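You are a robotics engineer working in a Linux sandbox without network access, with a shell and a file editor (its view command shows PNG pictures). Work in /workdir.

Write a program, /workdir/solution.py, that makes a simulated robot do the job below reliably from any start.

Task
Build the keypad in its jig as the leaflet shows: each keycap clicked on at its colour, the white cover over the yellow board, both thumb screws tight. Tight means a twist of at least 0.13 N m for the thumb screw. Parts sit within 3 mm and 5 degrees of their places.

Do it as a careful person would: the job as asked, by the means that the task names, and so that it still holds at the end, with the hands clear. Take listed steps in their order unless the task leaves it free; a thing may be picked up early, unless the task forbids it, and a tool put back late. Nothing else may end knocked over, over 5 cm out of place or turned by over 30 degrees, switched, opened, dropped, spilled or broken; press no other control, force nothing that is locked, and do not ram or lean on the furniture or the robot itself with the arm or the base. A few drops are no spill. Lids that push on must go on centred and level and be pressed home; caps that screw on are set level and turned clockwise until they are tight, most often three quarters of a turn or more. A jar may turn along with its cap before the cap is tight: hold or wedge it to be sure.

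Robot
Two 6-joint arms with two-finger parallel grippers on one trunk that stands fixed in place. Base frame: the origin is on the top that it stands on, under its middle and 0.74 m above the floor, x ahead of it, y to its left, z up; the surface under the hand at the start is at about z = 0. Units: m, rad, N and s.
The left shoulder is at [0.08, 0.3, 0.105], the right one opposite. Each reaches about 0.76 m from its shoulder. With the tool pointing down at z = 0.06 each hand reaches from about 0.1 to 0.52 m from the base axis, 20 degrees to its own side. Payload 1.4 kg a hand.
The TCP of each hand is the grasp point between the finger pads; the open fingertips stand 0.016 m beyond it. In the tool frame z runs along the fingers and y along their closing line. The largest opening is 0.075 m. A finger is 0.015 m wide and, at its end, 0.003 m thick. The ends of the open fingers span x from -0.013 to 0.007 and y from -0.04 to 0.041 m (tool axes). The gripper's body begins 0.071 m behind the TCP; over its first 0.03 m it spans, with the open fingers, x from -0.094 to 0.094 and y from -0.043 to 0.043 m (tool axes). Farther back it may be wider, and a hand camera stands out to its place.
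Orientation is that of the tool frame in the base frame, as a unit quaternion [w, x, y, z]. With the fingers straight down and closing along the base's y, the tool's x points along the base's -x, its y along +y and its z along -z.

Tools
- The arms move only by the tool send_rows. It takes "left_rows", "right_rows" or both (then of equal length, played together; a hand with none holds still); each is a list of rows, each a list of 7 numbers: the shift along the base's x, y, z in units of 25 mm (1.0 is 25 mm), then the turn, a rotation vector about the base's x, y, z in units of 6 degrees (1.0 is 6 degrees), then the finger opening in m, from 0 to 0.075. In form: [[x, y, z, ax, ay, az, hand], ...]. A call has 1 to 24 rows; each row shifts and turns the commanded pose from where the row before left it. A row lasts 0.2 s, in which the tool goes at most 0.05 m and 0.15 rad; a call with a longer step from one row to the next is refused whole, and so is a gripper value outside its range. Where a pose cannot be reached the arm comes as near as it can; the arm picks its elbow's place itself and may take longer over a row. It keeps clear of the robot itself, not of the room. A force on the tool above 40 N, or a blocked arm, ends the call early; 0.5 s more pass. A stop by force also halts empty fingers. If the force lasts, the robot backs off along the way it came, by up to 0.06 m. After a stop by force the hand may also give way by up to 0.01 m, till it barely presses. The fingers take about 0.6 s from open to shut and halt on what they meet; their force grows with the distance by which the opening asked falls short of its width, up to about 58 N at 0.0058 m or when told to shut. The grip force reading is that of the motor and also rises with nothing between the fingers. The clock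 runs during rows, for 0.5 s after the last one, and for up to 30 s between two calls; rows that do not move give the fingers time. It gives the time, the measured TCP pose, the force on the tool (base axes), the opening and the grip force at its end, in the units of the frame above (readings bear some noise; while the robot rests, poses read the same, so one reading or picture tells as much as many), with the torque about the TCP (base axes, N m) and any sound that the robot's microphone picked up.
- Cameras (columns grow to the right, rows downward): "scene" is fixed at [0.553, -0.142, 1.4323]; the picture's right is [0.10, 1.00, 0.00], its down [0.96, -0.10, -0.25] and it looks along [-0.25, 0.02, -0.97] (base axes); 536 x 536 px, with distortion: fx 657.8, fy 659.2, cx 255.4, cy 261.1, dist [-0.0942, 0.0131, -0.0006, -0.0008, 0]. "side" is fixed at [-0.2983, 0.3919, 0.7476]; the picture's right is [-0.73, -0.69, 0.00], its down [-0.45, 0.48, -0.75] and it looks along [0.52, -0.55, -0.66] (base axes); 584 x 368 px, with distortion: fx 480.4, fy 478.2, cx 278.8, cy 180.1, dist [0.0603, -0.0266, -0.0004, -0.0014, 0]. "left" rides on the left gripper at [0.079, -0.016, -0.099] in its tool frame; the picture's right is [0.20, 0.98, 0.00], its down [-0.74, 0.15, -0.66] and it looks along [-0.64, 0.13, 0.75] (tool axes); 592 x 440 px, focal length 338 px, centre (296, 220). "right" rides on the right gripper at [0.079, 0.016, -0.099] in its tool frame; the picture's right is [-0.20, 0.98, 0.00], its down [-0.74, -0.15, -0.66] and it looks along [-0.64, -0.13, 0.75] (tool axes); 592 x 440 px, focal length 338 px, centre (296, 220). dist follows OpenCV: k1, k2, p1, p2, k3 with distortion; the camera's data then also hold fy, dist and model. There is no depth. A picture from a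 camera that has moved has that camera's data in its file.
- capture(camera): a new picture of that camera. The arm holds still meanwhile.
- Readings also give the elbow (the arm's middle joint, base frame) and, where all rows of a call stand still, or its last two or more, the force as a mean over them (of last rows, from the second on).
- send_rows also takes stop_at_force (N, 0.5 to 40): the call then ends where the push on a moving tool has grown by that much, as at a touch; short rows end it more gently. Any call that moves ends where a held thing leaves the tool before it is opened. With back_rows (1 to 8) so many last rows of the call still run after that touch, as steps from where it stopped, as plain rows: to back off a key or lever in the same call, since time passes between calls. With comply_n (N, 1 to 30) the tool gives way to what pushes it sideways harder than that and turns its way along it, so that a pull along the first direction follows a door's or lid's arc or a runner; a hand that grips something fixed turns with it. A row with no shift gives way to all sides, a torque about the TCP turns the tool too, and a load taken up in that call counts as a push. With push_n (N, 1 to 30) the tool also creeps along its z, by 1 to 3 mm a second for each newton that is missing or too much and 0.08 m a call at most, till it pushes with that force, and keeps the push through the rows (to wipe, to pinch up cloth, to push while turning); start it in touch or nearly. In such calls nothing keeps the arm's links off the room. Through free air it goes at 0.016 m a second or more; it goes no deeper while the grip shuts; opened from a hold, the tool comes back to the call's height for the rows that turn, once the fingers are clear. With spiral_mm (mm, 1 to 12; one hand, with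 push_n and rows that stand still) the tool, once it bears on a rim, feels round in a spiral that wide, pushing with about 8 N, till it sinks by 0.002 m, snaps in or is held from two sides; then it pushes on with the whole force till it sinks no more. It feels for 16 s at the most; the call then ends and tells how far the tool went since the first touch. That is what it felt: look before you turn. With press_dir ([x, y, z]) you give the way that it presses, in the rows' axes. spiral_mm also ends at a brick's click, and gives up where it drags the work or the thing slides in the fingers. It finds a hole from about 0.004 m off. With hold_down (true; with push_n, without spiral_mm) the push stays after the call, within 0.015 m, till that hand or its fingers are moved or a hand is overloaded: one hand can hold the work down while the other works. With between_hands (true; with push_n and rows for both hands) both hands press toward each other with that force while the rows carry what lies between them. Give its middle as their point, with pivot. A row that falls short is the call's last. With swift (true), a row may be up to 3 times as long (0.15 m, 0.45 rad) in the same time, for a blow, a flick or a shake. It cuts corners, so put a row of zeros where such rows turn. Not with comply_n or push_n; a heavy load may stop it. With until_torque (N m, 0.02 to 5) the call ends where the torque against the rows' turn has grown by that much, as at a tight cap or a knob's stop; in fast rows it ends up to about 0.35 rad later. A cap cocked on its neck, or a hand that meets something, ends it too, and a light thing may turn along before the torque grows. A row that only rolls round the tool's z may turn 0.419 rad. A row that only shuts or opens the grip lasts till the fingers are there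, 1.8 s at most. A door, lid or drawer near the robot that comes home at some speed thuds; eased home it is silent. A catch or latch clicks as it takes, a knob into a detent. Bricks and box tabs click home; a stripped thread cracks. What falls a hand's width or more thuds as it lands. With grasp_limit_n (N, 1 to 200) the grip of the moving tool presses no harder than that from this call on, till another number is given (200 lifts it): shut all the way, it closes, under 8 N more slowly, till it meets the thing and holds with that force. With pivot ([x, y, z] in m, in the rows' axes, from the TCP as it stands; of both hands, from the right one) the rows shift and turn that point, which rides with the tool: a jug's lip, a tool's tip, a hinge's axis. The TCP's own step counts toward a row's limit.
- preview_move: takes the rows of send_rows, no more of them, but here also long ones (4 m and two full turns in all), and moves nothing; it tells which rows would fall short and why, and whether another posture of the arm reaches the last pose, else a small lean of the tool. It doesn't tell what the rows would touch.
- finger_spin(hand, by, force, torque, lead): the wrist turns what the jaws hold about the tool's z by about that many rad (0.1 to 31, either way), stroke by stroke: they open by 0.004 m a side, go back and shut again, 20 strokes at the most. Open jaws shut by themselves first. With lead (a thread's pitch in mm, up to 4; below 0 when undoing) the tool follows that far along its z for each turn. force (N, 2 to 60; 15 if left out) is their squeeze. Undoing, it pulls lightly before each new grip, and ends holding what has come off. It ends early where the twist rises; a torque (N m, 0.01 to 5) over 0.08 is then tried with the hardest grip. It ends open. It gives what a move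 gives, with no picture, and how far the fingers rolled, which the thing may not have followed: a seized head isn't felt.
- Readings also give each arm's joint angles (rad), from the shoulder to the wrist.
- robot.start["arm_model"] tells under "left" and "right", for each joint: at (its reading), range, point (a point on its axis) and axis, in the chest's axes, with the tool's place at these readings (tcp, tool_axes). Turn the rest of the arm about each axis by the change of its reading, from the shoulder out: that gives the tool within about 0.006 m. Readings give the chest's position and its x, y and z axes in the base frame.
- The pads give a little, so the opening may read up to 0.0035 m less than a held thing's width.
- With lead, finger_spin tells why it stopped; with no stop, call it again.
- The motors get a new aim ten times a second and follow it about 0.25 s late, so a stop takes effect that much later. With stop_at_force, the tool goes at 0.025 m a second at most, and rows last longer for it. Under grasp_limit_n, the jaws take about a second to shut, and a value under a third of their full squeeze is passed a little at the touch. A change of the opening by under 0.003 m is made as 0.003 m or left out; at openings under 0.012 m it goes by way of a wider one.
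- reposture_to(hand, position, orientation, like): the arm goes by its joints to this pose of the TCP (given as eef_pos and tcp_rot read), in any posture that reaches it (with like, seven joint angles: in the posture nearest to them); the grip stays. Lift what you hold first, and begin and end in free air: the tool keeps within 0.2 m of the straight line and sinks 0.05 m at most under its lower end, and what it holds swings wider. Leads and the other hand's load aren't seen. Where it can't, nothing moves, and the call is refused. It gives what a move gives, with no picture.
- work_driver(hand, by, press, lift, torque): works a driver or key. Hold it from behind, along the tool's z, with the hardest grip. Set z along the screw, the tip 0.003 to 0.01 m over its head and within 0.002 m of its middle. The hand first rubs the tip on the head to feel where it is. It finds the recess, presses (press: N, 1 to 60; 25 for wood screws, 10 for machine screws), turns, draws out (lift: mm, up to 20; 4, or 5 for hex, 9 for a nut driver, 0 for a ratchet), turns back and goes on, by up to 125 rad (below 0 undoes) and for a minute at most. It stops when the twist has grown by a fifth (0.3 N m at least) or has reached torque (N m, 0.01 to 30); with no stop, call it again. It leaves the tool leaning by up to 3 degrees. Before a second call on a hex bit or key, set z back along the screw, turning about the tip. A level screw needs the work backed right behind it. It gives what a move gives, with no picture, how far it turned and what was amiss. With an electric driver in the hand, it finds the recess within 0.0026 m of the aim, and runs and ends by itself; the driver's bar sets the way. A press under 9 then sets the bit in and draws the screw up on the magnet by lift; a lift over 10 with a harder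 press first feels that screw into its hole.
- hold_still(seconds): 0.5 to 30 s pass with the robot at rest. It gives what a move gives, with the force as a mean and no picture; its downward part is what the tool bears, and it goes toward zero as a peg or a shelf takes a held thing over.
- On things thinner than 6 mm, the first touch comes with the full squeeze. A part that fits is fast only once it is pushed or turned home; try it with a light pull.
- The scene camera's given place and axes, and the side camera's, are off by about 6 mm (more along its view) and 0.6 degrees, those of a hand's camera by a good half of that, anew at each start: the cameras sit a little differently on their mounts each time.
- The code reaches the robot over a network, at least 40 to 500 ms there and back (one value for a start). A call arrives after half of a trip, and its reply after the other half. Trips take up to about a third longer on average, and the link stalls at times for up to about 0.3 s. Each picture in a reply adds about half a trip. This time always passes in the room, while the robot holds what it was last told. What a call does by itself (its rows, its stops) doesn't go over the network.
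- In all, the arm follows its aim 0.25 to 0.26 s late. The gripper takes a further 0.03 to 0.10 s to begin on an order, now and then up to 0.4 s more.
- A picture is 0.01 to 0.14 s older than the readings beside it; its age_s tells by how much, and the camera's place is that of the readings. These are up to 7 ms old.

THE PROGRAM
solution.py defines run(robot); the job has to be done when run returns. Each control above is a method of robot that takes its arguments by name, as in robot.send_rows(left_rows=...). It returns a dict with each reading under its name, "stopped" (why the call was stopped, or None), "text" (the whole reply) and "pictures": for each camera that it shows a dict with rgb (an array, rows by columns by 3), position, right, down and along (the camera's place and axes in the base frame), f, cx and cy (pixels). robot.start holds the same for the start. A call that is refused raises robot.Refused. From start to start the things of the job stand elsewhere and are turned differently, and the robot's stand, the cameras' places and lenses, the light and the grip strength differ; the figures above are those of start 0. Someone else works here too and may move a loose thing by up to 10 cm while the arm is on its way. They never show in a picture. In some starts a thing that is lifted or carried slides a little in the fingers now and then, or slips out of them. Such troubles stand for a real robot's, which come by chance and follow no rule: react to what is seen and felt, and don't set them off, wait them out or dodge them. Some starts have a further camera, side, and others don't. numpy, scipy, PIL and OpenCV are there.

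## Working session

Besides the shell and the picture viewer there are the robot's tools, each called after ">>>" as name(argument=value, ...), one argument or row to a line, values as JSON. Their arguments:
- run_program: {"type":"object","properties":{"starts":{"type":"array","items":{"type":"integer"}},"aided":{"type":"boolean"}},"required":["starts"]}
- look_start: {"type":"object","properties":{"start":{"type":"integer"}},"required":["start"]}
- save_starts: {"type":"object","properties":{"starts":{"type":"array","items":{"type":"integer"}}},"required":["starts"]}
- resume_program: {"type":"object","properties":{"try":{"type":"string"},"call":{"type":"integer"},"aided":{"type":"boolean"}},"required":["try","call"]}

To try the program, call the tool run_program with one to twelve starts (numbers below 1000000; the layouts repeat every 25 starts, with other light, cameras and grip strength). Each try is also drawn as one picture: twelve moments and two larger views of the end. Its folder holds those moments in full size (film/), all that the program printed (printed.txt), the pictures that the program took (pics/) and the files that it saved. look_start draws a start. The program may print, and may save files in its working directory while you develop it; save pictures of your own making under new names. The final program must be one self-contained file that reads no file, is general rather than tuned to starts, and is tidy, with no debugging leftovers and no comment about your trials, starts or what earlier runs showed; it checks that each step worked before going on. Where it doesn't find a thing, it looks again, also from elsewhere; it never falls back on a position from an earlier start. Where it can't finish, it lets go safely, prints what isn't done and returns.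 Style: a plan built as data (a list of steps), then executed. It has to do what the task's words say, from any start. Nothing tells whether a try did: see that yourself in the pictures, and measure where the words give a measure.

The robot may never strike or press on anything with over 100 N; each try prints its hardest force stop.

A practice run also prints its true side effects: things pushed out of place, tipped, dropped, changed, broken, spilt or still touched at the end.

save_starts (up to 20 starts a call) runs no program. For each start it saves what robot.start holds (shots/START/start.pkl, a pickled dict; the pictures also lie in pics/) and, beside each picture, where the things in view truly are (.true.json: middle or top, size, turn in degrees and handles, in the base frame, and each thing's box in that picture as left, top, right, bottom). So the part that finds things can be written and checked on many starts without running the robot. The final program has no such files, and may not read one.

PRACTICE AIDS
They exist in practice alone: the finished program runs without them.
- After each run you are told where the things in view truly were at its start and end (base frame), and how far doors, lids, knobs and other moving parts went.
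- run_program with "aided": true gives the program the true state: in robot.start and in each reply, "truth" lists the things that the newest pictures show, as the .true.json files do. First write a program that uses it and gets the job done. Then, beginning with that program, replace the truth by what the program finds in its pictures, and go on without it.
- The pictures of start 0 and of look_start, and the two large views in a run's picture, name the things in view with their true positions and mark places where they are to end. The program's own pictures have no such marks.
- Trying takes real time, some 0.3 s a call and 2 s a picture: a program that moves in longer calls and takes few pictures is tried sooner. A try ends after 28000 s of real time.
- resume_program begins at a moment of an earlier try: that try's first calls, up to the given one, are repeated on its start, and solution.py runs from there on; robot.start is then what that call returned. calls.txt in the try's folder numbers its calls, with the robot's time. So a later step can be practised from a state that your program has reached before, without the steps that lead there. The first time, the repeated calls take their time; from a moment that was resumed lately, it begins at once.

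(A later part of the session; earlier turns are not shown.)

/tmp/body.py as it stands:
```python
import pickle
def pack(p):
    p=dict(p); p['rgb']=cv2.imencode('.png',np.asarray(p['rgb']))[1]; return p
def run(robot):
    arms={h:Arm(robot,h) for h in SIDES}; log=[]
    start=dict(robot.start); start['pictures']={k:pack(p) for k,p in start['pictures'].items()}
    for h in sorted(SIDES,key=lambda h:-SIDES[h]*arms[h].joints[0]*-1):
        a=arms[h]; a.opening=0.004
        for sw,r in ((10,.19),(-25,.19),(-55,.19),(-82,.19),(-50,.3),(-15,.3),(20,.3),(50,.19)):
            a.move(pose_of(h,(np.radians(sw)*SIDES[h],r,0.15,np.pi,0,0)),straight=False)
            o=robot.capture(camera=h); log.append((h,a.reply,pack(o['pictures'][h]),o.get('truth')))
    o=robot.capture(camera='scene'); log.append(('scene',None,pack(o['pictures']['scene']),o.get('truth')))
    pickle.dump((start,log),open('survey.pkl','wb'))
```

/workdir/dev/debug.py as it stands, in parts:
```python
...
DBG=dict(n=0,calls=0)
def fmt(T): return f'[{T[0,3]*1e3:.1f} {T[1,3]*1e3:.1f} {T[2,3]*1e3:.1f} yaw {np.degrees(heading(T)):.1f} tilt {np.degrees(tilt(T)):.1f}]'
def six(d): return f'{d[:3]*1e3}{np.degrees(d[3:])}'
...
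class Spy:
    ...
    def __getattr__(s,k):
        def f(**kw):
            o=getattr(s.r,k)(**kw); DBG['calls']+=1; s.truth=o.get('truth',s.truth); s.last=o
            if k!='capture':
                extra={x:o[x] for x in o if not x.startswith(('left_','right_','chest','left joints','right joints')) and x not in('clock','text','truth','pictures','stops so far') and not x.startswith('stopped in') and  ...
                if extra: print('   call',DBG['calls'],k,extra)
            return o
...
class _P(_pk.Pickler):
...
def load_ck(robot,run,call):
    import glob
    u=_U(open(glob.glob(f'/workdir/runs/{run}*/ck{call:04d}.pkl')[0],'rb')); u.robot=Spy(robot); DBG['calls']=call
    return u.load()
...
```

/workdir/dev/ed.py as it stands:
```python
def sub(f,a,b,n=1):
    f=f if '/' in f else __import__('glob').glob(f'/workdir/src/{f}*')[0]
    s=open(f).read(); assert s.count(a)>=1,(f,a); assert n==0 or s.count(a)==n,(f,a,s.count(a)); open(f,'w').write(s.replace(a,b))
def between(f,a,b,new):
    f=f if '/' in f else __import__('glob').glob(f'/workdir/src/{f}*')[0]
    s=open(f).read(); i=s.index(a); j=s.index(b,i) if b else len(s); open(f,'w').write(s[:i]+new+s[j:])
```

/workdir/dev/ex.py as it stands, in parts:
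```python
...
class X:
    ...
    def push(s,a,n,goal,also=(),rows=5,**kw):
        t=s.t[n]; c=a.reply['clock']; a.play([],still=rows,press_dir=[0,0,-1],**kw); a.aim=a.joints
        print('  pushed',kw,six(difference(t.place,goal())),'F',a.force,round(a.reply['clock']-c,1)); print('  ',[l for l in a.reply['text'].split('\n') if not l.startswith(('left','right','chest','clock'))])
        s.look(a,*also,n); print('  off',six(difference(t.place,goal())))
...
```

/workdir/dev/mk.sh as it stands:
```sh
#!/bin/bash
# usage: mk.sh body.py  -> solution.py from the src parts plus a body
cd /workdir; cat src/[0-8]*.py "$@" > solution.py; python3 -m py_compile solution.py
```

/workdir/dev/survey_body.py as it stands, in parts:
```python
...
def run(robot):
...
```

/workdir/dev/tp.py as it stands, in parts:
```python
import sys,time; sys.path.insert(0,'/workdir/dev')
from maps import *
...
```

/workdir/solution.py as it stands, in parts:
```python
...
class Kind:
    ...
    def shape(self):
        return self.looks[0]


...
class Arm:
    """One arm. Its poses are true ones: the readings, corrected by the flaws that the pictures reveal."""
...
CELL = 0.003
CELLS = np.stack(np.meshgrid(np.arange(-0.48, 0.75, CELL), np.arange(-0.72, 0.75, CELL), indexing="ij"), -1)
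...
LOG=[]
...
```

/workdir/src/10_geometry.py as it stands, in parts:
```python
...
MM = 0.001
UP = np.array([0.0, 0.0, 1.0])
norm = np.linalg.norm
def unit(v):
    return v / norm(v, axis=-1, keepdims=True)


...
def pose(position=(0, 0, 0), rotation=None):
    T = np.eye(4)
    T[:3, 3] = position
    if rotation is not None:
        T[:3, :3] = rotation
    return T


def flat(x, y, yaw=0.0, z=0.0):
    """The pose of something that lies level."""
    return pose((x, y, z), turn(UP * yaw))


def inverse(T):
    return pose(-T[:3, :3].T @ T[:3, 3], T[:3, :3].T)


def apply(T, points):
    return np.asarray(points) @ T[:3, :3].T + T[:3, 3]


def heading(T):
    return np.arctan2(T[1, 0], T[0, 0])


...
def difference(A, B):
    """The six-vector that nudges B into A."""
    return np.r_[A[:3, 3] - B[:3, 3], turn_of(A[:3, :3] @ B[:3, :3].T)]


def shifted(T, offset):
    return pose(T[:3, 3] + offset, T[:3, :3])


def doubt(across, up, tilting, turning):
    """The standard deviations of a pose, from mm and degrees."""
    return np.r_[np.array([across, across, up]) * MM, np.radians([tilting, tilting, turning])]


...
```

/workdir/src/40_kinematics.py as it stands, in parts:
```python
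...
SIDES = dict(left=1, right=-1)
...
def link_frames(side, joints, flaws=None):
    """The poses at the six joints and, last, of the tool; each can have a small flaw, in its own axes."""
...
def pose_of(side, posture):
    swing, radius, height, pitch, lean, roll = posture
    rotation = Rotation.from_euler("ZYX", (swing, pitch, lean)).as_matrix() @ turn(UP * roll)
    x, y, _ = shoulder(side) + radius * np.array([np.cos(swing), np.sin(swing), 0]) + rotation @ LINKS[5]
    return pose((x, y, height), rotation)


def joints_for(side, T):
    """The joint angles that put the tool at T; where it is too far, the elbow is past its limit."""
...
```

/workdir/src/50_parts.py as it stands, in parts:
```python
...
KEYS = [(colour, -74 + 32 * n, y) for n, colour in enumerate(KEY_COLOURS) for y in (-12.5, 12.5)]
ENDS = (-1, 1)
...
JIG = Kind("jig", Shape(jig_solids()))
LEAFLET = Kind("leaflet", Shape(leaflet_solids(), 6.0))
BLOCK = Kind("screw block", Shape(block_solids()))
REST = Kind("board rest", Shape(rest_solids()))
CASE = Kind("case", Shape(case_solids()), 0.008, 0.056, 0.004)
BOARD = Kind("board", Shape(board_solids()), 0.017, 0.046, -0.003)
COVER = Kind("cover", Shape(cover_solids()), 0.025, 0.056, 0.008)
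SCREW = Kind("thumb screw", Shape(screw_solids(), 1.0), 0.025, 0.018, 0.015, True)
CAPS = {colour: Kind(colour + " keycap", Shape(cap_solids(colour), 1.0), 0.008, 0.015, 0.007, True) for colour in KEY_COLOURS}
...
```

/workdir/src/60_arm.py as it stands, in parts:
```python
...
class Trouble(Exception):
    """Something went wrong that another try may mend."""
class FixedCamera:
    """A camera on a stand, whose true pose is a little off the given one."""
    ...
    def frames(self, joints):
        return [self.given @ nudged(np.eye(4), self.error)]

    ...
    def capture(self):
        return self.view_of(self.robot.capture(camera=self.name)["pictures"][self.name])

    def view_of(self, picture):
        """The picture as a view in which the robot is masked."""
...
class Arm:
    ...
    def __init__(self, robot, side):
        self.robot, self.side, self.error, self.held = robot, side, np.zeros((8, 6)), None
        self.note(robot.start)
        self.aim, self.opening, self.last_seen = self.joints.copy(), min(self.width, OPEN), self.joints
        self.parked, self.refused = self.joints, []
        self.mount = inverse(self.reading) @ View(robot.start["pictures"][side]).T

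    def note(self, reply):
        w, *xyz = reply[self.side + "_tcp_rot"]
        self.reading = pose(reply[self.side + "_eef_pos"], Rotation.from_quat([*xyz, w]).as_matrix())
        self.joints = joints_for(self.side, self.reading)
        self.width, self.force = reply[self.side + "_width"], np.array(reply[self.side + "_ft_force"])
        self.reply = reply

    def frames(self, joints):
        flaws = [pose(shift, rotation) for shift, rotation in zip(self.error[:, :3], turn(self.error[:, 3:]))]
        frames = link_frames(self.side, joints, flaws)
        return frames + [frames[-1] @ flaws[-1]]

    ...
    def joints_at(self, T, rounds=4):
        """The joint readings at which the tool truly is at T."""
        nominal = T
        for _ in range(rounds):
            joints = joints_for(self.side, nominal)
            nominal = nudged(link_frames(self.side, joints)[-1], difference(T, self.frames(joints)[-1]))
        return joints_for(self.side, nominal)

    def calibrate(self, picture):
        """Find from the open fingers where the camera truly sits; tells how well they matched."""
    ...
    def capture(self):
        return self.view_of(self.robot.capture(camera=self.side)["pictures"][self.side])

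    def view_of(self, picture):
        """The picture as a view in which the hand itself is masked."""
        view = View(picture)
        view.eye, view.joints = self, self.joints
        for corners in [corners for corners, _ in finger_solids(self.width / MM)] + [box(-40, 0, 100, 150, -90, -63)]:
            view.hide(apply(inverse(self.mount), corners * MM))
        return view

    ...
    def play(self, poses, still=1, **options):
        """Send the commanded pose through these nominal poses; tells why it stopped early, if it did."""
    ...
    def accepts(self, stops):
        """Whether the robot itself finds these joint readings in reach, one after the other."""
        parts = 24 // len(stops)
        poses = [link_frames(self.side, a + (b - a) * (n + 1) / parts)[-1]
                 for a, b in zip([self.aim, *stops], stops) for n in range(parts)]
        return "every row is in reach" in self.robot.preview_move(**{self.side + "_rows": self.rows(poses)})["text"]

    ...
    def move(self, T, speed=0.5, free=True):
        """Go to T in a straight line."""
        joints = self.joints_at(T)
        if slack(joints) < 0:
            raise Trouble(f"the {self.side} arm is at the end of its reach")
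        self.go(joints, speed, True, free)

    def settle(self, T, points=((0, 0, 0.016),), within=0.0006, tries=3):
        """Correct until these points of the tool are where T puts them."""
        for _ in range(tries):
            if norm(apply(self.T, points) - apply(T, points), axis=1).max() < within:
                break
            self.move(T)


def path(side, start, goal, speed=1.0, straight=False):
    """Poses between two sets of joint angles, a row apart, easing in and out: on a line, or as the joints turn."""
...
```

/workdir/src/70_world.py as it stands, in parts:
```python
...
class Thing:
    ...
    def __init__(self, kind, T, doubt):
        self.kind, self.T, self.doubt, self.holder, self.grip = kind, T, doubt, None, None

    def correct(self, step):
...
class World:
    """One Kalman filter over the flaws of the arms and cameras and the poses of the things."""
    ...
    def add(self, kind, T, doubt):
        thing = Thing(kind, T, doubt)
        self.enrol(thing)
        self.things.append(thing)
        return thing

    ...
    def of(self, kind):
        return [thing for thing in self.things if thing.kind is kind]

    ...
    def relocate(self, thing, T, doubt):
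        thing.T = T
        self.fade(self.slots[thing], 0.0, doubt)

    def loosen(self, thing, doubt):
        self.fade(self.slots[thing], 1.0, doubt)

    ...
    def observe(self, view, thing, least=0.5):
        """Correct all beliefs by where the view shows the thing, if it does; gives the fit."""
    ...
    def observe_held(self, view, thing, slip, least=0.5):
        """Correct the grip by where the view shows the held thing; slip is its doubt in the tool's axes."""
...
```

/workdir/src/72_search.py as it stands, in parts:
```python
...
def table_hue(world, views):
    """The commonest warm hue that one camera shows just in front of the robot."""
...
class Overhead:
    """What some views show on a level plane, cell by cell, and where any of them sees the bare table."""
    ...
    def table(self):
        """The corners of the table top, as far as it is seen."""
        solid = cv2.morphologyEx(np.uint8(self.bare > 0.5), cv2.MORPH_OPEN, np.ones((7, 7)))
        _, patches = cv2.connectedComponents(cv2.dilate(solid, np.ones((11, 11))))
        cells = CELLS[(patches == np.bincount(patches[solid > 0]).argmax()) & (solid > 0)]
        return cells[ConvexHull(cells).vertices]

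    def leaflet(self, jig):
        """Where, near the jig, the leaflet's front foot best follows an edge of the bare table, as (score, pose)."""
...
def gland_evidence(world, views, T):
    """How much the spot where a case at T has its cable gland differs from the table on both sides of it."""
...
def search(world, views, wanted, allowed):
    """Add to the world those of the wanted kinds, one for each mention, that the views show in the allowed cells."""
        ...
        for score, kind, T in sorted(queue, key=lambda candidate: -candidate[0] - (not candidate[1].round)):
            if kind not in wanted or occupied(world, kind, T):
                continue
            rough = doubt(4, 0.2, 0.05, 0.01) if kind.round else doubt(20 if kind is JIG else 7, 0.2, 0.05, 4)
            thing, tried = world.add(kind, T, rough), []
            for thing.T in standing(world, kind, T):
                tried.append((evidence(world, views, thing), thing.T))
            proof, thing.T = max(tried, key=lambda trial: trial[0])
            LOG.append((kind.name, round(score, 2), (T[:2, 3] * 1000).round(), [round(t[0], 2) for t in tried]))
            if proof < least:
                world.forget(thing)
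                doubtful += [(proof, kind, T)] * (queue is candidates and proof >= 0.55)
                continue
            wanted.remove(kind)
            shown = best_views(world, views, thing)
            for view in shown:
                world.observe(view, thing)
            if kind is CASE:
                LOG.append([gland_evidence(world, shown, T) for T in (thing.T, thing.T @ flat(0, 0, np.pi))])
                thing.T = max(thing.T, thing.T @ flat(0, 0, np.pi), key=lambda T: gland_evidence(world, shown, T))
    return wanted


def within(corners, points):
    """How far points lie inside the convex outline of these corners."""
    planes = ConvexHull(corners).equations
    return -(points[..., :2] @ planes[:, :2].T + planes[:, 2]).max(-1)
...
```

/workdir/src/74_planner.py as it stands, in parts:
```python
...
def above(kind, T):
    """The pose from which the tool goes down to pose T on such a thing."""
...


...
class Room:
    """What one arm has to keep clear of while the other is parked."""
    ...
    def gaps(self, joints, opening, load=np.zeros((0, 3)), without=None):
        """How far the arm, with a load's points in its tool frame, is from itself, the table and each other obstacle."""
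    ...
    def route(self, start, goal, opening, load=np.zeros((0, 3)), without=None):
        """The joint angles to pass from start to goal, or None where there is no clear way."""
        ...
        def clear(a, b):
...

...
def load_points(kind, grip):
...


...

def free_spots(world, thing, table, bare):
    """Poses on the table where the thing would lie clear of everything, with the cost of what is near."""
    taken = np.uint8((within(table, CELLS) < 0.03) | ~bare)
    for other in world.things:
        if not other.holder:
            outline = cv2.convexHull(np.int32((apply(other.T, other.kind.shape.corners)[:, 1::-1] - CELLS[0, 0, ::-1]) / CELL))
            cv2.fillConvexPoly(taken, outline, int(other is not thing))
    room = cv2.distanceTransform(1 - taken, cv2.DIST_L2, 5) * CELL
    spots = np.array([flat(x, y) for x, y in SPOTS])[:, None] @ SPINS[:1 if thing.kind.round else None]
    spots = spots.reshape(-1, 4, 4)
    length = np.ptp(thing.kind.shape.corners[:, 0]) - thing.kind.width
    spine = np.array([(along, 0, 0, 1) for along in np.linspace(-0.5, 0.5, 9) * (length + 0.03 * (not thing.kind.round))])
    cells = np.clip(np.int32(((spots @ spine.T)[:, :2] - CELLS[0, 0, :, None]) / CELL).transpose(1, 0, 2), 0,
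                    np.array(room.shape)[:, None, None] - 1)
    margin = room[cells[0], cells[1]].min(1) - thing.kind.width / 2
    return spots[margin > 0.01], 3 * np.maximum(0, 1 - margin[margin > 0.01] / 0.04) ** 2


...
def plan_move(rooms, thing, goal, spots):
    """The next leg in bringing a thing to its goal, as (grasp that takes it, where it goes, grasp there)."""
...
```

```bash
cd /workdir
cat runs/013_start2/printed.txt | tail -40 | cut -c1-330; grep -h -A3 "pushed" runs/01[0-8]_start2/printed.txt | grep -v "^--" | cut -c1-420 | head -50
```

```text
  at grasp [-0.1  0.6  0.6][-0.   0.1 -0.1] [ 0.6 -0.1  0.1]
  width 0.0449 50.9 [-0.2 -0.2  1.7]
54 board held 0.77 [242.8 360.3 13.1 yaw -96.1 tilt 0.0]
56 board held 0.80 [243.6 360.6 65.2 yaw -96.0 tilt 0.5]
  grip [-0.2 -0.1  0.8][-0.  -0.2 -0.2] 0.0449
58 jig 0.88 [335.6 69.0 -0.0 yaw -90.1 tilt 0.0] case 0.48 [335.7 70.0 8.9 yaw -90.1 tilt 0.5] board held 0.83 [305.9 70.9 75.4 yaw -90.7 tilt 0.9]
63 jig 1.00 [335.6 68.9 -0.0 yaw -90.1 tilt 0.0] case 0.91 [335.7 70.1 8.9 yaw -90.1 tilt 0.5] board held 0.78 [336.1 69.9 42.9 yaw -90.3 tilt 0.6]
  off [ 0.5 -0.3 16. ][-0.1 -0.1 -0.1] F [-0.8  0.3 -1. ]
68 jig 0.97 [335.6 68.9 -0.0 yaw -90.1 tilt 0.0] case 0.76 [335.7 70.1 8.9 yaw -90.1 tilt 0.4] board held 0.78 [336.4 70.0 35.1 yaw -90.0 tilt 0.5]
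  off [ 0.7 -0.3  8.2][-0.1  0.1  0.2] F [ 1.4 -1.1 -1. ]
   call 69 send_rows {'the left tool went since the first touch': [0.0002, 0.0, -0.0003]}
  pushed {'push_n': 8, 'spiral_mm': 3} [-0.8 -0.5 -1.9][-0.1 -0.7 -0.2] F [ 3.1 -1.8 11.8] 18.7
   ['the left tool went since the first touch: [0.0002, 0.0, -0.0003]']
70 jig 0.97 [335.6 68.9 -0.0 yaw -90.1 tilt 0.0] case 0.71 [335.7 70.1 8.8 yaw -90.1 tilt 0.3] board held 0.75 [336.0 70.2 26.3 yaw -90.3 tilt 1.0]
  off [ 0.3  0.  -0.5][-0.1 -0.8 -0.1]
73 board 0.72 [336.0 70.0 27.0 yaw -90.3 tilt 0.8]
74 jig 0.95 [335.5 69.0 -0.0 yaw -90.1 tilt 0.0] case 0.75 [335.7 70.2 8.8 yaw -90.2 tilt 0.3] board 0.73 [336.0 70.2 26.6 yaw -90.2 tilt 0.7]
board in case [ 0.1  0.3 17.7][ 0.4 -0.2 -0.1]
CK 75
77 g 1.00 [262.3 -24.8 -0.0 yaw -0.0 tilt 0.0] jig 0.89 [335.5 69.0 -0.0 yaw -90.1 tilt 0.0]
79 g 1.00 [262.0 -25.2 -0.0 yaw -0.0 tilt 0.0] jig 0.76 [335.5 69.1 -0.0 yaw -90.1 tilt 0.0]
84 g 0.95 [262.1 -25.5 -0.1 yaw 0.0 tilt 0.0] jig 0.45 [335.4 69.2 -0.0 yaw -90.1 tilt 0.0]
  at grasp [-0.6  0.7  0.1][-0.2  0.1  0.1] [ 2.2 -2.1  0.1]
  width 0.0133 50.9 [ 1.7 -1.5  0.6]
86 g held 1.00 [262.0 -25.9 -0.2 yaw 0.0 tilt 0.1]
88 g held 0.97 [263.8 -27.9 52.2 yaw 0.1 tilt 0.5]
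  grip [-1.6  0.2  0.4][-0.2  0.1  0.2] 0.0133
90 jig 0.95 [335.5 69.2 -0.0 yaw -90.1 tilt 0.0] board 0.71 [335.9 70.2 26.6 yaw -90.3 tilt 0.6] g held 0.83 [323.0 117.0 68.7 yaw -90.0 tilt 0.7]
  off [-0.6  4.6 37.1][-0.1 -0.1  0.2] F [ 2.2 -1.4  0.5]
92 jig 0.91 [335.4 69.2 -0.0 yaw -90.1 tilt 0.0] board 0.68 [335.9 70.2 26.6 yaw -90.3 tilt 0.5] g held 0.83 [324.4 112.4 38.2 yaw -89.7 tilt 0.6]
  off [0.8 0.1 6.6][-0.1 -0.1  0.5] F [-0.8  0.   0.5]
CK 93
   call 94 send_rows {'stopped': 'stopped in row 5 (left hand): it sank and bears again, or is held from two sides; the commanded pose is now the measured one', 'the left tool went since the first touch': [-0.0002, -0.0002, -0.0008], 'heard': 'snap', 'stopped in row 5 (left hand)': 'it sank and bears again, or is held from two s
  pushed {'push_n': 15, 'spiral_mm': 3} [-0.  -0.1 -1.8][-0.3 -0.1  0.4] F [ 0.1 -0.5  3.1] 2.3
   ['the left tool went since the first touch: [-0.0002, -0.0002, -0.0008]', 'heard: snap', 'stopped in row 5 (left hand): it sank and bears again, or is held from two sides; the commanded pose is now the measured one']
95 board 0.68 [335.8 70.2 26.5 yaw -90.2 tilt 0.5] g held 0.00 [324.1 112.3 30.1 yaw -89.8 tilt 0.8]
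  off [ 0.6  0.1 -1.6][-0.4 -0.1  0.4]
98 g 0.45 [324.1 112.3 30.1 yaw -89.8 tilt 0.8]
99 board 0.72 [335.8 70.1 26.6 yaw -90.2 tilt 0.4] g 0.46 [323.5 112.4 30.2 yaw -89.8 tilt 0.8]
cap on board [-42.2 -12.6   3.9][ 0.1 -0.4  0.4]
  pushed {'push_n': 8, 'spiral_mm': 3} [-0.8 -0.5 -1.9][-0.1 -0.7 -0.2] F [ 3.1 -1.8 11.8] 18.7
   ['the left tool went since the first touch: [0.0002, 0.0, -0.0003]']
70 jig 0.97 [335.6 68.9 -0.0 yaw -90.1 tilt 0.0] case 0.71 [335.7 70.1 8.8 yaw -90.1 tilt 0.3] board held 0.75 [336.0 70.2 26.3 yaw -90.3 tilt 1.0]
  off [ 0.3  0.  -0.5][-0.1 -0.8 -0.1]
  pushed {'push_n': 15, 'spiral_mm': 3} [-0.  -0.1 -1.8][-0.3 -0.1  0.4] F [ 0.1 -0.5  3.1] 2.3
   ['the left tool went since the first touch: [-0.0002, -0.0002, -0.0008]', 'heard: snap', 'stopped in row 5 (left hand): it sank and bears again, or is held from two sides; the commanded pose is now the measured one']
95 board 0.68 [335.8 70.2 26.5 yaw -90.2 tilt 0.5] g held 0.00 [324.1 112.3 30.1 yaw -89.8 tilt 0.8]
  off [ 0.6  0.1 -1.6][-0.4 -0.1  0.4]
  pushed {'push_n': 6, 'spiral_mm': 3} [-0.7 -0.8 -9.4][-0.9  0.6  1.3] F [ 0.5 -0.1  5.1] 18.3
   ['the right tool went since the first touch: [0.0013, 0.0003, -0.0002]']
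178 cover 0.94 [335.7 70.7 21.2 yaw -90.1 tilt 0.4] s1 held 0.33 [335.2 -35.8 35.8 yaw 1.1 tilt 1.2]
  off [-0.1 -0.5 -8.8][-0.9  0.7  1.2]
```

```bash
cd /workdir && python3 - <<'EOF'
import sys; sys.path.insert(0,'/workdir/dev')
from ed import *
sub('72',"            LOG.append((kind.name, round(score, 2), (T[:2, 3] * 1000).round(), [round(t[0], 2) for t in tried]))\n","")
sub('72',"                LOG.append([gland_evidence(world, shown, T) for T in (thing.T, thing.T @ flat(0, 0, np.pi))])\n","")
sub('72',"LOG=[]\n","")
sub('60','''    def settle(self''','''    def push(self, force, **options):
        """Press straight down, from touch or nearly; tells what was heard."""
        down = link_frames(self.side, self.joints_at(shifted(self.T, -0.003 * UP)))[-1] - self.reading
        self.play([], still=5, push_n=force, press_dir=unit(down[:3, 3]).tolist(), **options)
        self.aim = self.joints
        return self.reply.get("heard") or ""

    def grip(self, opening):
        self.opening = opening
        self.play([], still=2)

    def settle(self''')
sub('70','''        self.kind, self.T, self.doubt, self.holder, self.grip = kind, T, doubt, None, None
''','''        self.kind, self.T, self.doubt, self.holder, self.grip, self.fitted = kind, T, doubt, None, None, False
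''')
EOF
cat > src/80_job.py <<'EOF'


# ---------------------------------------------------------------- the job

SLIP = np.r_[0.0015, 0.0003, 0.0015, np.radians([0.3, 1.5, 0.3])]
NARROW = 0.004


@dataclass
class Site:
    """A place for a thing, on a base thing; from how far above it the way in is narrow, and the push that seats it."""
    base: Thing
    at: np.ndarray
    lead_in: float = 0.0
    force: float = 0.0

    @property
    def T(self):
        return self.base.T @ self.at


def lookout(arm, swing, radius=0.19, height=0.15, pitch=0.0):
    """Joint readings for looking at the table; the swing, in degrees, counts outward."""
    return joints_for(arm.side, pose_of(arm.side, (np.radians(swing) * SIDES[arm.side], radius, height, np.pi + pitch, 0, 0)))


def ends_of(kind):
    return np.array([(0.0 if kind.round else 0.09 * end, 0, 0) for end in ENDS])


def misfit(thing, T):
    """How far the thing's ends are from where pose T puts them: across, and up."""
    offsets = apply(thing.place, ends_of(thing.kind)) - apply(T, ends_of(thing.kind))
    return norm(offsets[:, :2], axis=1).max(), offsets[:, 2].max()


class Job:
    def __init__(self, robot):
        self.robot = robot
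        self.arms = [Arm(robot, side) for side in SIDES]
        self.overview = FixedCamera(robot, "scene", self.arms)
        self.world = World([*self.arms, self.overview])
        self.table = self.bare = None
        self.bulk = np.vstack([apply(T, BULK[n].corners)[:, :2] for arm in self.arms
                               for n, T in enumerate(arm.frames(arm.joints)) if n in BULK] + [(-0.25, -0.3), (-0.25, 0.3)])

    # ------------------------------------------------ getting about

    def room(self, arm):
        """Beyond the table's edge there may be a wall, except behind the robot and where it stood at the start."""
        return Room(self.world, arm, self.other(arm), np.vstack([self.table, self.bulk]))

    def other(self, arm):
        return self.arms[arm is self.arms[0]]

    def travel(self, arm, joints, then=()):
        """Go to these joint readings by a clear way, if the robot can also go on to the readings in then."""
        self.park(self.other(arm))
        load = [load_points(arm.held.kind, arm.held.grip), arm.held] if arm.held else []
        stops = self.room(arm).route(arm.joints, joints, max(arm.opening, arm.width), *load)
        if not stops or not arm.accepts([*stops, *then]):
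            arm.refused += then
            raise Refusal(f"the {arm.side} arm has no clear way")
        arm.away = True
        for stop in stops:
            arm.go(stop)

    def park(self, arm):
        if arm.away:
            self.travel(arm, arm.parked)
            arm.away = False

    def approach(self, arm, kind, T):
        """Go to above tool pose T."""
        self.travel(arm, arm.joints_at(above(kind, T)), [arm.joints_at(T)])

    # ------------------------------------------------ looking

    def survey(self):
        """Look over the table with both hands, find the jig and the parts, and park the arms."""
        world, pictures = self.world, self.robot.start["pictures"]
        views = [self.overview.view_of(pictures["scene"])]
        for arm in self.arms:
            arm.calibrate(pictures[arm.side])
            views.append(arm.view_of(pictures[arm.side]))
        for arm in self.arms:
            arm.opening = NARROW
            arm.go(lookout(arm, np.degrees(arm.joints[0]) * SIDES[arm.side]))
        for arm in self.arms:
            for swing, radius in ((-82, 0.21), (-58, 0.19), (-30, 0.19), (0, 0.19)):
                arm.go(lookout(arm, swing, radius))
                views.append(arm.capture())
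            arm.parked = arm.joints
        for eye in (*self.arms, self.overview):
            eye.hue = table_hue(world, [view for view in views if view.eye is eye])
        self.table = Overhead(world, views, 0).table()
        for arm in self.arms:
            for swing in range(10, 60, 10):
                if self.room(arm).gaps(lookout(arm, swing), 0.03).min() < 0.012:
                    break
                arm.parked = lookout(arm, swing)
            arm.go(arm.parked)
            views.append(arm.capture())
        views.append(self.overview.capture())
        self.table = Overhead(world, views, 0).table()
        self.find([JIG], views)
        overhead = Overhead(world, views, 0)
        self.table, self.bare = overhead.table(), overhead.bare > 0.6
        world.add(LEAFLET, overhead.leaflet(world.of(JIG)[0])[1], doubt(5, 0.2, 0.05, 1))
        for wanted in ([CASE, BOARD, COVER, BLOCK], [SCREW] * 2 + [CAPS[colour] for colour, _, _ in KEYS]):
            search(world, views, wanted, within(self.table, CELLS) > 0.02)
        for board in world.of(BOARD):
            world.add(REST, flat(*board.T[:2, 3], heading(board.T)), doubt(1, 0.2, 0.05, 1))
        self.bare |= footprints(world.things, 0.02)

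    def find(self, wanted, views):
        if search(self.world, views, wanted, within(self.table, CELLS) > 0.02):
            raise Trouble(f"the {wanted[0].name} is not to be seen")

    def look(self, arm):
        """Correct the beliefs about the held thing and those near the hand by a new picture; tells which were seen."""
        view, seen = arm.capture(), []
        if arm.held and any(self.world.observe_held(view, arm.held, SLIP * more).score > 0.5 for more in (1, 4)):
            seen.append(arm.held)
        for thing in sorted(self.world.things, key=lambda thing: -thing.kind.shape.radius):
            near = norm(thing.T[:3, 3] - arm.T[:3, 3]) < 0.12 + thing.kind.shape.radius
            if near and not thing.holder and thing.kind not in (LEAFLET, REST) and self.world.observe(view, thing).score > 0.5:
                seen.append(thing)
        return seen

    # ------------------------------------------------ handling

    def pick(self, thing, grasp):
        arm, kind, hold = grasp.room.arm, thing.kind, inverse(thing.T) @ grasp.T
        arm.opening = kind.width + SPARE
        self.approach(arm, kind, grasp.T)
        self.world.loosen(thing, doubt(2, 0, 0, 0 if kind.round else 1))
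        if thing not in self.look(arm):
            raise Trouble(f"the {kind.name} is not where it was")
        arm.move(shifted(thing.T @ hold, UP * (np.ptp(kind.shape.corners[:, 2]) * kind.round + 0.02 * (not kind.round) - kind.tips + 0.005)))
        self.world.loosen(thing, doubt(0.5, 0, 0, 0))
        if thing not in self.look(arm):
            raise Trouble(f"the {kind.name} is not where it was")
        arm.move(thing.T @ hold, 0.3)
        arm.settle(thing.T @ hold, within=0.001)
        arm.grip(0.0)
        if abs(arm.width + 0.0012 - kind.width) > 0.0025:
            raise Trouble(f"the fingers missed the {kind.name}")
        thing.holder, arm.held, thing.grip = arm, thing, inverse(arm.T) @ thing.T
        thing.grip[1, 3] = 0
        arm.move(above(kind, arm.T), 0.3)
        if thing not in self.look(arm):
            raise Trouble(f"the {kind.name} is not seen in the fingers")

    def put(self, thing, site, grasp):
        arm, kind = thing.holder, thing.kind
        spin = inverse(site.T) @ grasp.T @ thing.grip

        def over(height):
            return shifted(site.T @ spin @ inverse(thing.grip), UP * height)

        def align(height):
            for _ in range(3):
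                arm.move(over(height), 0.3)
                arm.settle(over(height), apply(thing.grip, ends_of(kind)))
                self.world.loosen(site.base, doubt(0.2, 0, 0, 0.05) * (site.base.kind is not JIG))
                seen = self.look(arm)
                if misfit(thing, site.T)[0] < 0.001:
                    break
            arm.settle(over(height), apply(thing.grip, ends_of(kind)), 0.0004)

        self.approach(arm, kind, grasp.T)
        self.look(arm)
        if site.force:
            for _ in range(3):
                align(site.lead_in)
                if self.seat(arm, site, over):
                    break
            else:
                raise Trouble(f"the {kind.name} does not go home")
        else:
            arm.move(over(0.004), 0.3)
            arm.move(over(-0.0005), 0.1, free=False)
        self.let_go(arm)

    def seat(self, arm, site, over):
        thing = arm.held
        arm.move(over(0.002 * (thing.kind in CAPS.values())), 0.08, free=False)
        for feeling in ({}, dict(spiral_mm=3)):
            heard = arm.push(site.force, **feeling)
            self.look(arm)
            if "snap" in heard if thing.kind in CAPS.values() else misfit(thing, site.T)[1] < 0.002:
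                return True
        arm.move(over(site.lead_in), 0.2, free=False)

    def let_go(self, arm):
        thing, place = arm.held, arm.held.place
        arm.grip(thing.kind.width + SPARE)
        thing.holder = arm.held = None
        self.world.relocate(thing, flat(*place[:2, 3], heading(place), place[2, 3]), doubt(1, 1, 0.3, 0.01 if thing.kind.round else 0.5))
        arm.move(above(thing.kind, arm.T), 0.3)

    def stopovers(self, thing):
        """Where the thing can be left between two grasps, with the cost of each."""
        jig = self.world.of(JIG)[0]
        spots, costs = free_spots(self.world, thing, self.table, self.bare)
        return spots, costs

    def fit(self, kind, base, at, lead_in, force):
        """Bring a loose thing of this kind to its site on the base and seat it."""
        site = Site(self.world.of(base)[0], at, lead_in, force)
        loose = [thing for thing in self.world.of(kind) if not thing.fitted]
        thing = min(loose, key=lambda thing: (not thing.holder, norm(thing.T[:3, 3] - site.T[:3, 3])))
        for _ in range(8):
            goal = site.T
            take, place, put = plan_move([self.room(arm) for arm in self.arms], thing, goal, lambda: self.stopovers(thing))
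            if not thing.holder:
                self.pick(thing, take)
            elif place is not goal:
                self.put(thing, Site(self.world.of(JIG)[0], inverse(self.world.of(JIG)[0].T) @ place), put)
            else:
                arm = thing.holder
                self.put(thing, site, put)
                seen = self.look(arm)
                across, up = misfit(thing, site.T)
                if across < 0.0025 and up < 0.002:
                    thing.fitted = True
                    self.world.relocate(thing, pose((*thing.T[:2, 3], site.T[2, 3]), flat(0, 0, heading(thing.T))[:3, :3]), doubt(0.4, 0.2, 0.05, 0.01 if kind.round else 0.2))
                    return
        raise Trouble(f"the {kind.name} does not stay in its place")

    def stroke_range(self, screw):
        """The arm, and the first and last pose of its tool, for the longest clear clockwise stroke on the screw."""
        strokes = []
        for room in map(self.room, self.arms):
            poses = screw.T @ SPINS @ shifted(next(holds(SCREW))[1], UP * 0.002)
            rolls = joints_for(room.arm.side, poses)[:, 5]
            run = []
            for n in np.argsort(rolls):
                cost = room.cost(screw, poses[n], 0.034) if -1.3 < rolls[n] < 1.45 else np.inf
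                run = (run + [(cost, poses[n])])[-11:] if cost < 6 else []
                if len(run) > 2:
                    strokes.append((np.mean([cost for cost, _ in run]) + 30 / len(run), room.arm, [T for _, T in run]))
        if not strokes:
            raise Trouble("there is no room to turn the thumb screw")
        return min(strokes, key=lambda stroke: stroke[0])[1:]

    def tighten(self, kind, base, at):
        site = Site(self.world.of(base)[0], at)
        screw = min(self.world.of(kind), key=lambda thing: norm(thing.T[:3, 3] - site.T[:3, 3]))
        arm, poses = self.stroke_range(screw)
        holds = [inverse(flat(*screw.T[:2, 3], 0, screw.T[2, 3])) @ T for T in poses]
        angle = (len(poses) - 1) * 2 * np.pi / len(SPINS)

        def over(n):
            return flat(*screw.T[:2, 3], 0, site.T[2, 3]) @ holds[n]

        arm.opening = 0.034
        self.approach(arm, kind, over(0))
        self.look(arm)
        arm.move(over(0), 0.3)
        for stroke in range(int(60 / angle)):
            self.world.loosen(screw, doubt(0.2, 0.7, 0, 0))
            if stroke % 4 == 0:
                self.look(arm)
            arm.settle(over(0), within=0.0008)
            stopped = arm.spin(angle)
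            print(stroke, stopped, arm.reply.get("fingers rolled"), arm.reply.get("strokes"), fmt(screw.T), six(difference(arm.T, over(-1))), arm.width, arm.joints[5])
            if stopped:
                break
            arm.opening = 0.034
            arm.move(over(0), 1.0)
        arm.grip(0.034)
        self.world.loosen(screw, doubt(0.2, 0.7, 0, 0))
        self.look(arm)
        print(fmt(screw.T))
        arm.move(above(kind, arm.T), 0.3)


class Refusal(Trouble):
    """A move that the robot cannot make; nothing has moved."""


# Each step: what it is, the skill, and its arguments (the part, what it goes on and where; lead-in in m, push in N).
HOLES = {"first": -0.106, "second": 0.106}
PLAN = [
    ("find the parts", Job.survey, ()),
    ("set the case into the jig", Job.fit, (CASE, JIG, flat(0, 0, 0, 0.008), 0.013, 12)),
    ("set the board onto its pins", Job.fit, (BOARD, CASE, flat(0, 0, 0, 0.018), 0.009, 6)),
    *((f"click on a {colour} keycap", Job.fit, (CAPS[colour], BOARD, flat(x * MM, y * MM, 0, 0.0056), 0.007, 15))
      for colour, x, y in KEYS),
    ("put on the cover", Job.fit, (COVER, CASE, flat(0, 0, 0, 0.012), 0.01, 8)),
    *((f"put in the {name} thumb screw", Job.fit, (SCREW, COVER, flat(x, 0, 0, 0.0165), 0.009, 4)) for name, x in HOLES.items()),
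    *((f"tighten the {name} thumb screw", Job.tighten, (SCREW, COVER, flat(x, 0, 0, 0.013))) for name, x in HOLES.items()),
]
EOF
python3 - <<'EOF'
import sys; sys.path.insert(0,'/workdir/dev')
from ed import *
sub('60','self.parked, self.refused = self.joints, []','self.parked, self.away, self.refused = self.joints, False, []')
sub('60','''    def grip(self, opening):''','''    def spin(self, angle):
        """One clockwise stroke on a screw's head, which ends with open fingers; tells why it stopped early, if it did."""
        self.note(self.robot.finger_spin(hand=self.side, by=float(angle), force=15, torque=0.2, lead=0.8))
        self.aim = self.joints
        return self.reply["stopped"]

    def grip(self, opening):''')
between('74','def free_spots','    spots = np.array([flat','''def footprints(things, rim=0.0):
    """The cells that these things cover, with a rim."""
    cells = np.zeros(CELLS.shape[:2], np.uint8)
    for thing in things:
        outline = cv2.convexHull(np.int32((apply(thing.T, thing.kind.shape.corners)[:, :2] - CELLS[0, 0])[:, ::-1] / CELL))
        cv2.fillConvexPoly(cells, outline, 1)
        cv2.polylines(cells, [outline], True, 1, 1 + int(2 * rim / CELL))
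    return cells > 0


def free_spots(world, thing, table, bare):
    """Poses on the table where the thing would lie clear of everything, with the cost of what is near."""
    free = bare & (within(table, CELLS) > 0.03) & ~footprints(other for other in world.things if other is not thing)
    room = cv2.distanceTransform(np.uint8(free), cv2.DIST_L2, 5) * CELL
''')
EOF
cat > dev/trace.py <<'EOF'
# ---- dev only: tracing of the job
LOGF=[]
def log(*a):
    with open('log.txt','a') as f: print(f'{DBG["calls"]:4d}',*a,file=f)
def _spy_get(s,k):
    def f(**kw):
        o=getattr(s.r,k)(**kw); DBG['calls']+=1; s.truth=o.get('truth',s.truth); s.last=o
        if k=='preview_move':
            if 'every row' not in o['text']: log('   preview',o['text'][:300].replace('\n',' / '))
        elif k!='capture':
            DBG['clock']=o['clock']
            extra={x:o[x] for x in o if not x.startswith(('left_','right_','chest','left joints','right joints')) and x not in('clock','text','truth','pictures','stops so far') and not x.startswith('stopped in') and o[x] is not None}
            if extra: log('   call',k,extra)
        return o
    return f
Spy.__getattr__=_spy_get
def _wrapm(cls,name,before=None,after=None):
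    f=getattr(cls,name)
    def g(self,*a,**k):
        if before: before(self,*a,**k)
        r=f(self,*a,**k)
        if after: after(self,r,*a,**k)
        return r
    g.__name__=name; setattr(cls,name,g)
SC=[]
def _oa(self,r,view,thing,*a,**k):
    if r.sought: SC.append(f'{thing.kind.name[:5]}{"*" if thing.holder else ""} {r.score:.2f}')
_wrapm(World,'observe',None,_oa); _wrapm(World,'observe_held',None,_oa)
def _la(self,r,arm,*a,**k):
    t=DBG.get('thing'); s=DBG.get('site'); x=''
    if t is not None and t.holder and s is not None: x='off '+six(difference(t.place,s.T@flat(0,0,heading(t.place)-heading(s.T) if t.kind.round else 0)))+f' F {arm.force}'
    elif t is not None: x=fmt(t.place)
    log('   look',' '.join(SC),x); SC.clear()
_wrapm(Job,'look',lambda s,*a,**k:SC.clear(),_la)
def _pb(self,thing,grasp):
    DBG['thing']=thing; DBG['site']=None
    log(' pick',thing.kind.name,fmt(thing.T),grasp.room.arm.side,f'cost {grasp.cost:.1f} lean {np.degrees(np.arcsin(grasp.T[2,0])):.0f}')
def _pa(self,r,thing,grasp): log('   grip',six(difference(thing.grip,inverse(inverse(thing.T)@grasp.T))),thing.holder.width)
_wrapm(Job,'pick',_pb,_pa)
def _qb(self,thing,site,grasp):
    DBG['thing']=thing; DBG['site']=site; log(' put',thing.kind.name,fmt(site.T),site.force,f'cost {grasp.cost:.1f}')
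_wrapm(Job,'put',_qb)
_wrapm(Arm,'push',lambda s,f,**k: log('   before push',six(difference(s.held.place,DBG['site'].T))[:30] if s.held else '',s.force))
def _gb(self,*a,**k): self._c=DBG['calls']
_wrapm(Room,'route',None,lambda s,r,*a,**k: (r is None or len(r)>3) and log('   route',r and len(r)))
EOF
cat > dev/run1.py <<'EOF'
def run(robot):
    import traceback
    job=Job(Spy(robot)); first=0
    RES=None
    if RES: job,first=load_ck(robot,*RES)
    for n,(name,skill,args) in list(enumerate(PLAN))[first:]:
        t0=_time.process_time(); log('STEP',name); DBG['quiet']=n==0
        try:
            for k in range(20):
                try: getattr(job,skill.__name__)(*args); break
                except Refusal as e: log('REFUSAL',e)
        except Exception as e:
            print('FAILED',name,repr(e)); log(traceback.format_exc()); break
        if n==0: log(*[f'{t.kind.name} {fmt(t.T)}\n' for t in job.world.things])
        with open(f'ck{DBG["calls"]:04d}.pkl','wb') as f: _P(f).dump((job,n+1))
        log('CK',f'cpu {_time.process_time()-t0:.0f} clock {DBG["clock"]}')
    else:
        for a in job.arms: job.park(a)
    print('calls',DBG['calls'],'cpu',_time.process_time())
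EOF
sed -i '/^def tool(x,y,z/,$!b' dev/debug.py; dev/mk.sh dev/debug.py dev/trace.py dev/run1.py
```

```text
(no output)
```

>>> run_program(
  starts=[2,3],
  aided=true,
)

```text
start 2: the program ran to its end; ended at 102 s after 60 calls; force stops 0; side effects: pad rest tipped; pad rest is still touched; pad board is still touched; picture: runs/023_start2/film.png
truly, at the start (base frame, m): grey keypad case middle [0.158, 0.092, 0.016], turned -81.0 degrees; yellow keypad board middle [0.242, 0.36, 0.019], turned -96.0 degrees; white keypad cover middle [0.499, 0.341, 0.011], turned 158.0 degrees; red keycap middle [0.235, -0.154, 0.008], turned -179.0 degrees; red keycap middle [0.365, -0.093, 0.008], turned -102.0 degrees; green keycap middle [0.262, -0.025, 0.008], turned -97.0 degrees; green keycap middle [0.299, -0.225, 0.008], turned -15.0 degrees; blue keycap middle [0.238, -0.245, 0.008], turned -120.0 degrees; blue keycap middle [0.205, -0.1, 0.008], turned -179.0 degrees; orange keycap middle [0.263, -0.118, 0.008], turned -115.0 degrees; orange keycap middle [0.171, -0.381, 0.008], turned -149.0 degrees; black keycap middle [0.273, -0.174, 0.008], turned -167.0 degrees; black keycap middle [0.183, -0.173, 0.008], turned -75.0 degrees; thumb screw middle [0.386, -0.223, 0.017], turned -96.0 degrees; thumb screw middle [0.382, -0.267, 0.017], turned -96.0 degrees; screw block middle [0.384, -0.245, 0.007], turned -96.0 degrees
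truly, at the end (base frame, m): grey keypad case middle [0.335, 0.063, 0.024], turned -90.0 degrees; yellow keypad board middle [0.251, 0.36, 0.046], turned -93.0 degrees; white keypad cover middle [0.499, 0.341, 0.011], turned 158.0 degrees; red keycap middle [0.235, -0.154, 0.008], turned -179.0 degrees; red keycap middle [0.365, -0.093, 0.008], turned -102.0 degrees; green keycap middle [0.262, -0.025, 0.008], turned -97.0 degrees; green keycap middle [0.299, -0.225, 0.008], turned -15.0 degrees; blue keycap middle [0.238, -0.245, 0.008], turned -120.0 degrees; blue keycap middle [0.205, -0.1, 0.008], turned -179.0 degrees; orange keycap middle [0.263, -0.118, 0.008], turned -115.0 degrees; orange keycap middle [0.171, -0.381, 0.008], turned -149.0 degrees; black keycap middle [0.273, -0.174, 0.008], turned -167.0 degrees; black keycap middle [0.183, -0.173, 0.008], turned -75.0 degrees; thumb screw middle [0.386, -0.223, 0.017], turned -96.0 degrees; thumb screw middle [0.382, -0.267, 0.017], turned -96.0 degrees; board rest middle [0.255, 0.361, 0.023], turned -96.0 degrees
FAILED set the board onto its pins Trouble('the fingers missed the board')
calls 60 cpu 18.738522017

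start 3: the program ran to its end; ended at 725 s after 459 calls; force stops 0; side effects: pad key6 is still touched; picture: runs/023_start3/film.png
truly, at the start (base frame, m): grey keypad case middle [0.234, 0.172, 0.016], turned -92.0 degrees; yellow keypad board middle [0.237, 0.449, 0.019], turned -119.0 degrees; white keypad cover middle [0.461, 0.549, 0.011], turned 32.0 degrees; red keycap middle [0.28, -0.227, 0.008], turned -9.0 degrees; red keycap middle [0.356, -0.015, 0.008], turned 10.0 degrees; green keycap middle [0.169, 0.076, 0.008], turned -54.0 degrees; green keycap middle [0.284, -0.117, 0.008], turned 125.0 degrees; blue keycap middle [0.378, -0.183, 0.008], turned 89.0 degrees; blue keycap middle [0.176, -0.071, 0.008], turned -88.0 degrees; orange keycap middle [0.392, 0.024, 0.008], turned -122.0 degrees; orange keycap middle [0.208, -0.193, 0.008], turned 24.0 degrees; black keycap middle [0.231, -0.112, 0.008], turned -87.0 degrees; black keycap middle [0.337, -0.261, 0.008], turned 104.0 degrees; thumb screw middle [0.509, -0.124, 0.013], turned -97.0 degrees; thumb screw middle [0.458, -0.076, 0.013], turned -175.0 degrees; leaflet middle [0.586, 0.165, 0.133], turned -89.0 degrees
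truly, at the end (base frame, m): grey keypad case middle [0.334, 0.163, 0.024], turned -90.0 degrees; yellow keypad board middle [0.333, 0.168, 0.055], turned -90.0 degrees; white keypad cover middle [0.461, 0.549, 0.011], turned 32.0 degrees; red keycap middle [0.345, 0.242, 0.064], turned 126.0 degrees; red keycap middle [0.32, 0.243, 0.063], turned 131.0 degrees; green keycap middle [0.32, 0.211, 0.063], turned -38.0 degrees; green keycap middle [0.345, 0.21, 0.064], turned -175.0 degrees; blue keycap middle [0.345, 0.178, 0.064], turned -122.0 degrees; blue keycap middle [0.32, 0.179, 0.063], turned -43.0 degrees; orange keycap middle [0.32, 0.146, 0.063], turned -152.0 degrees; orange keycap middle [0.208, -0.193, 0.008], turned 24.0 degrees; black keycap middle [0.231, -0.112, 0.008], turned -87.0 degrees; black keycap middle [0.337, -0.261, 0.008], turned 104.0 degrees; thumb screw middle [0.509, -0.124, 0.013], turned -97.0 degrees; thumb screw middle [0.458, -0.076, 0.013], turned -175.0 degrees; leaflet middle [0.586, 0.165, 0.133], turned -89.0 degrees
FAILED click on a orange keycap Trouble('the orange keycap is not seen in the fingers')
calls 459 cpu 41.628909135
```

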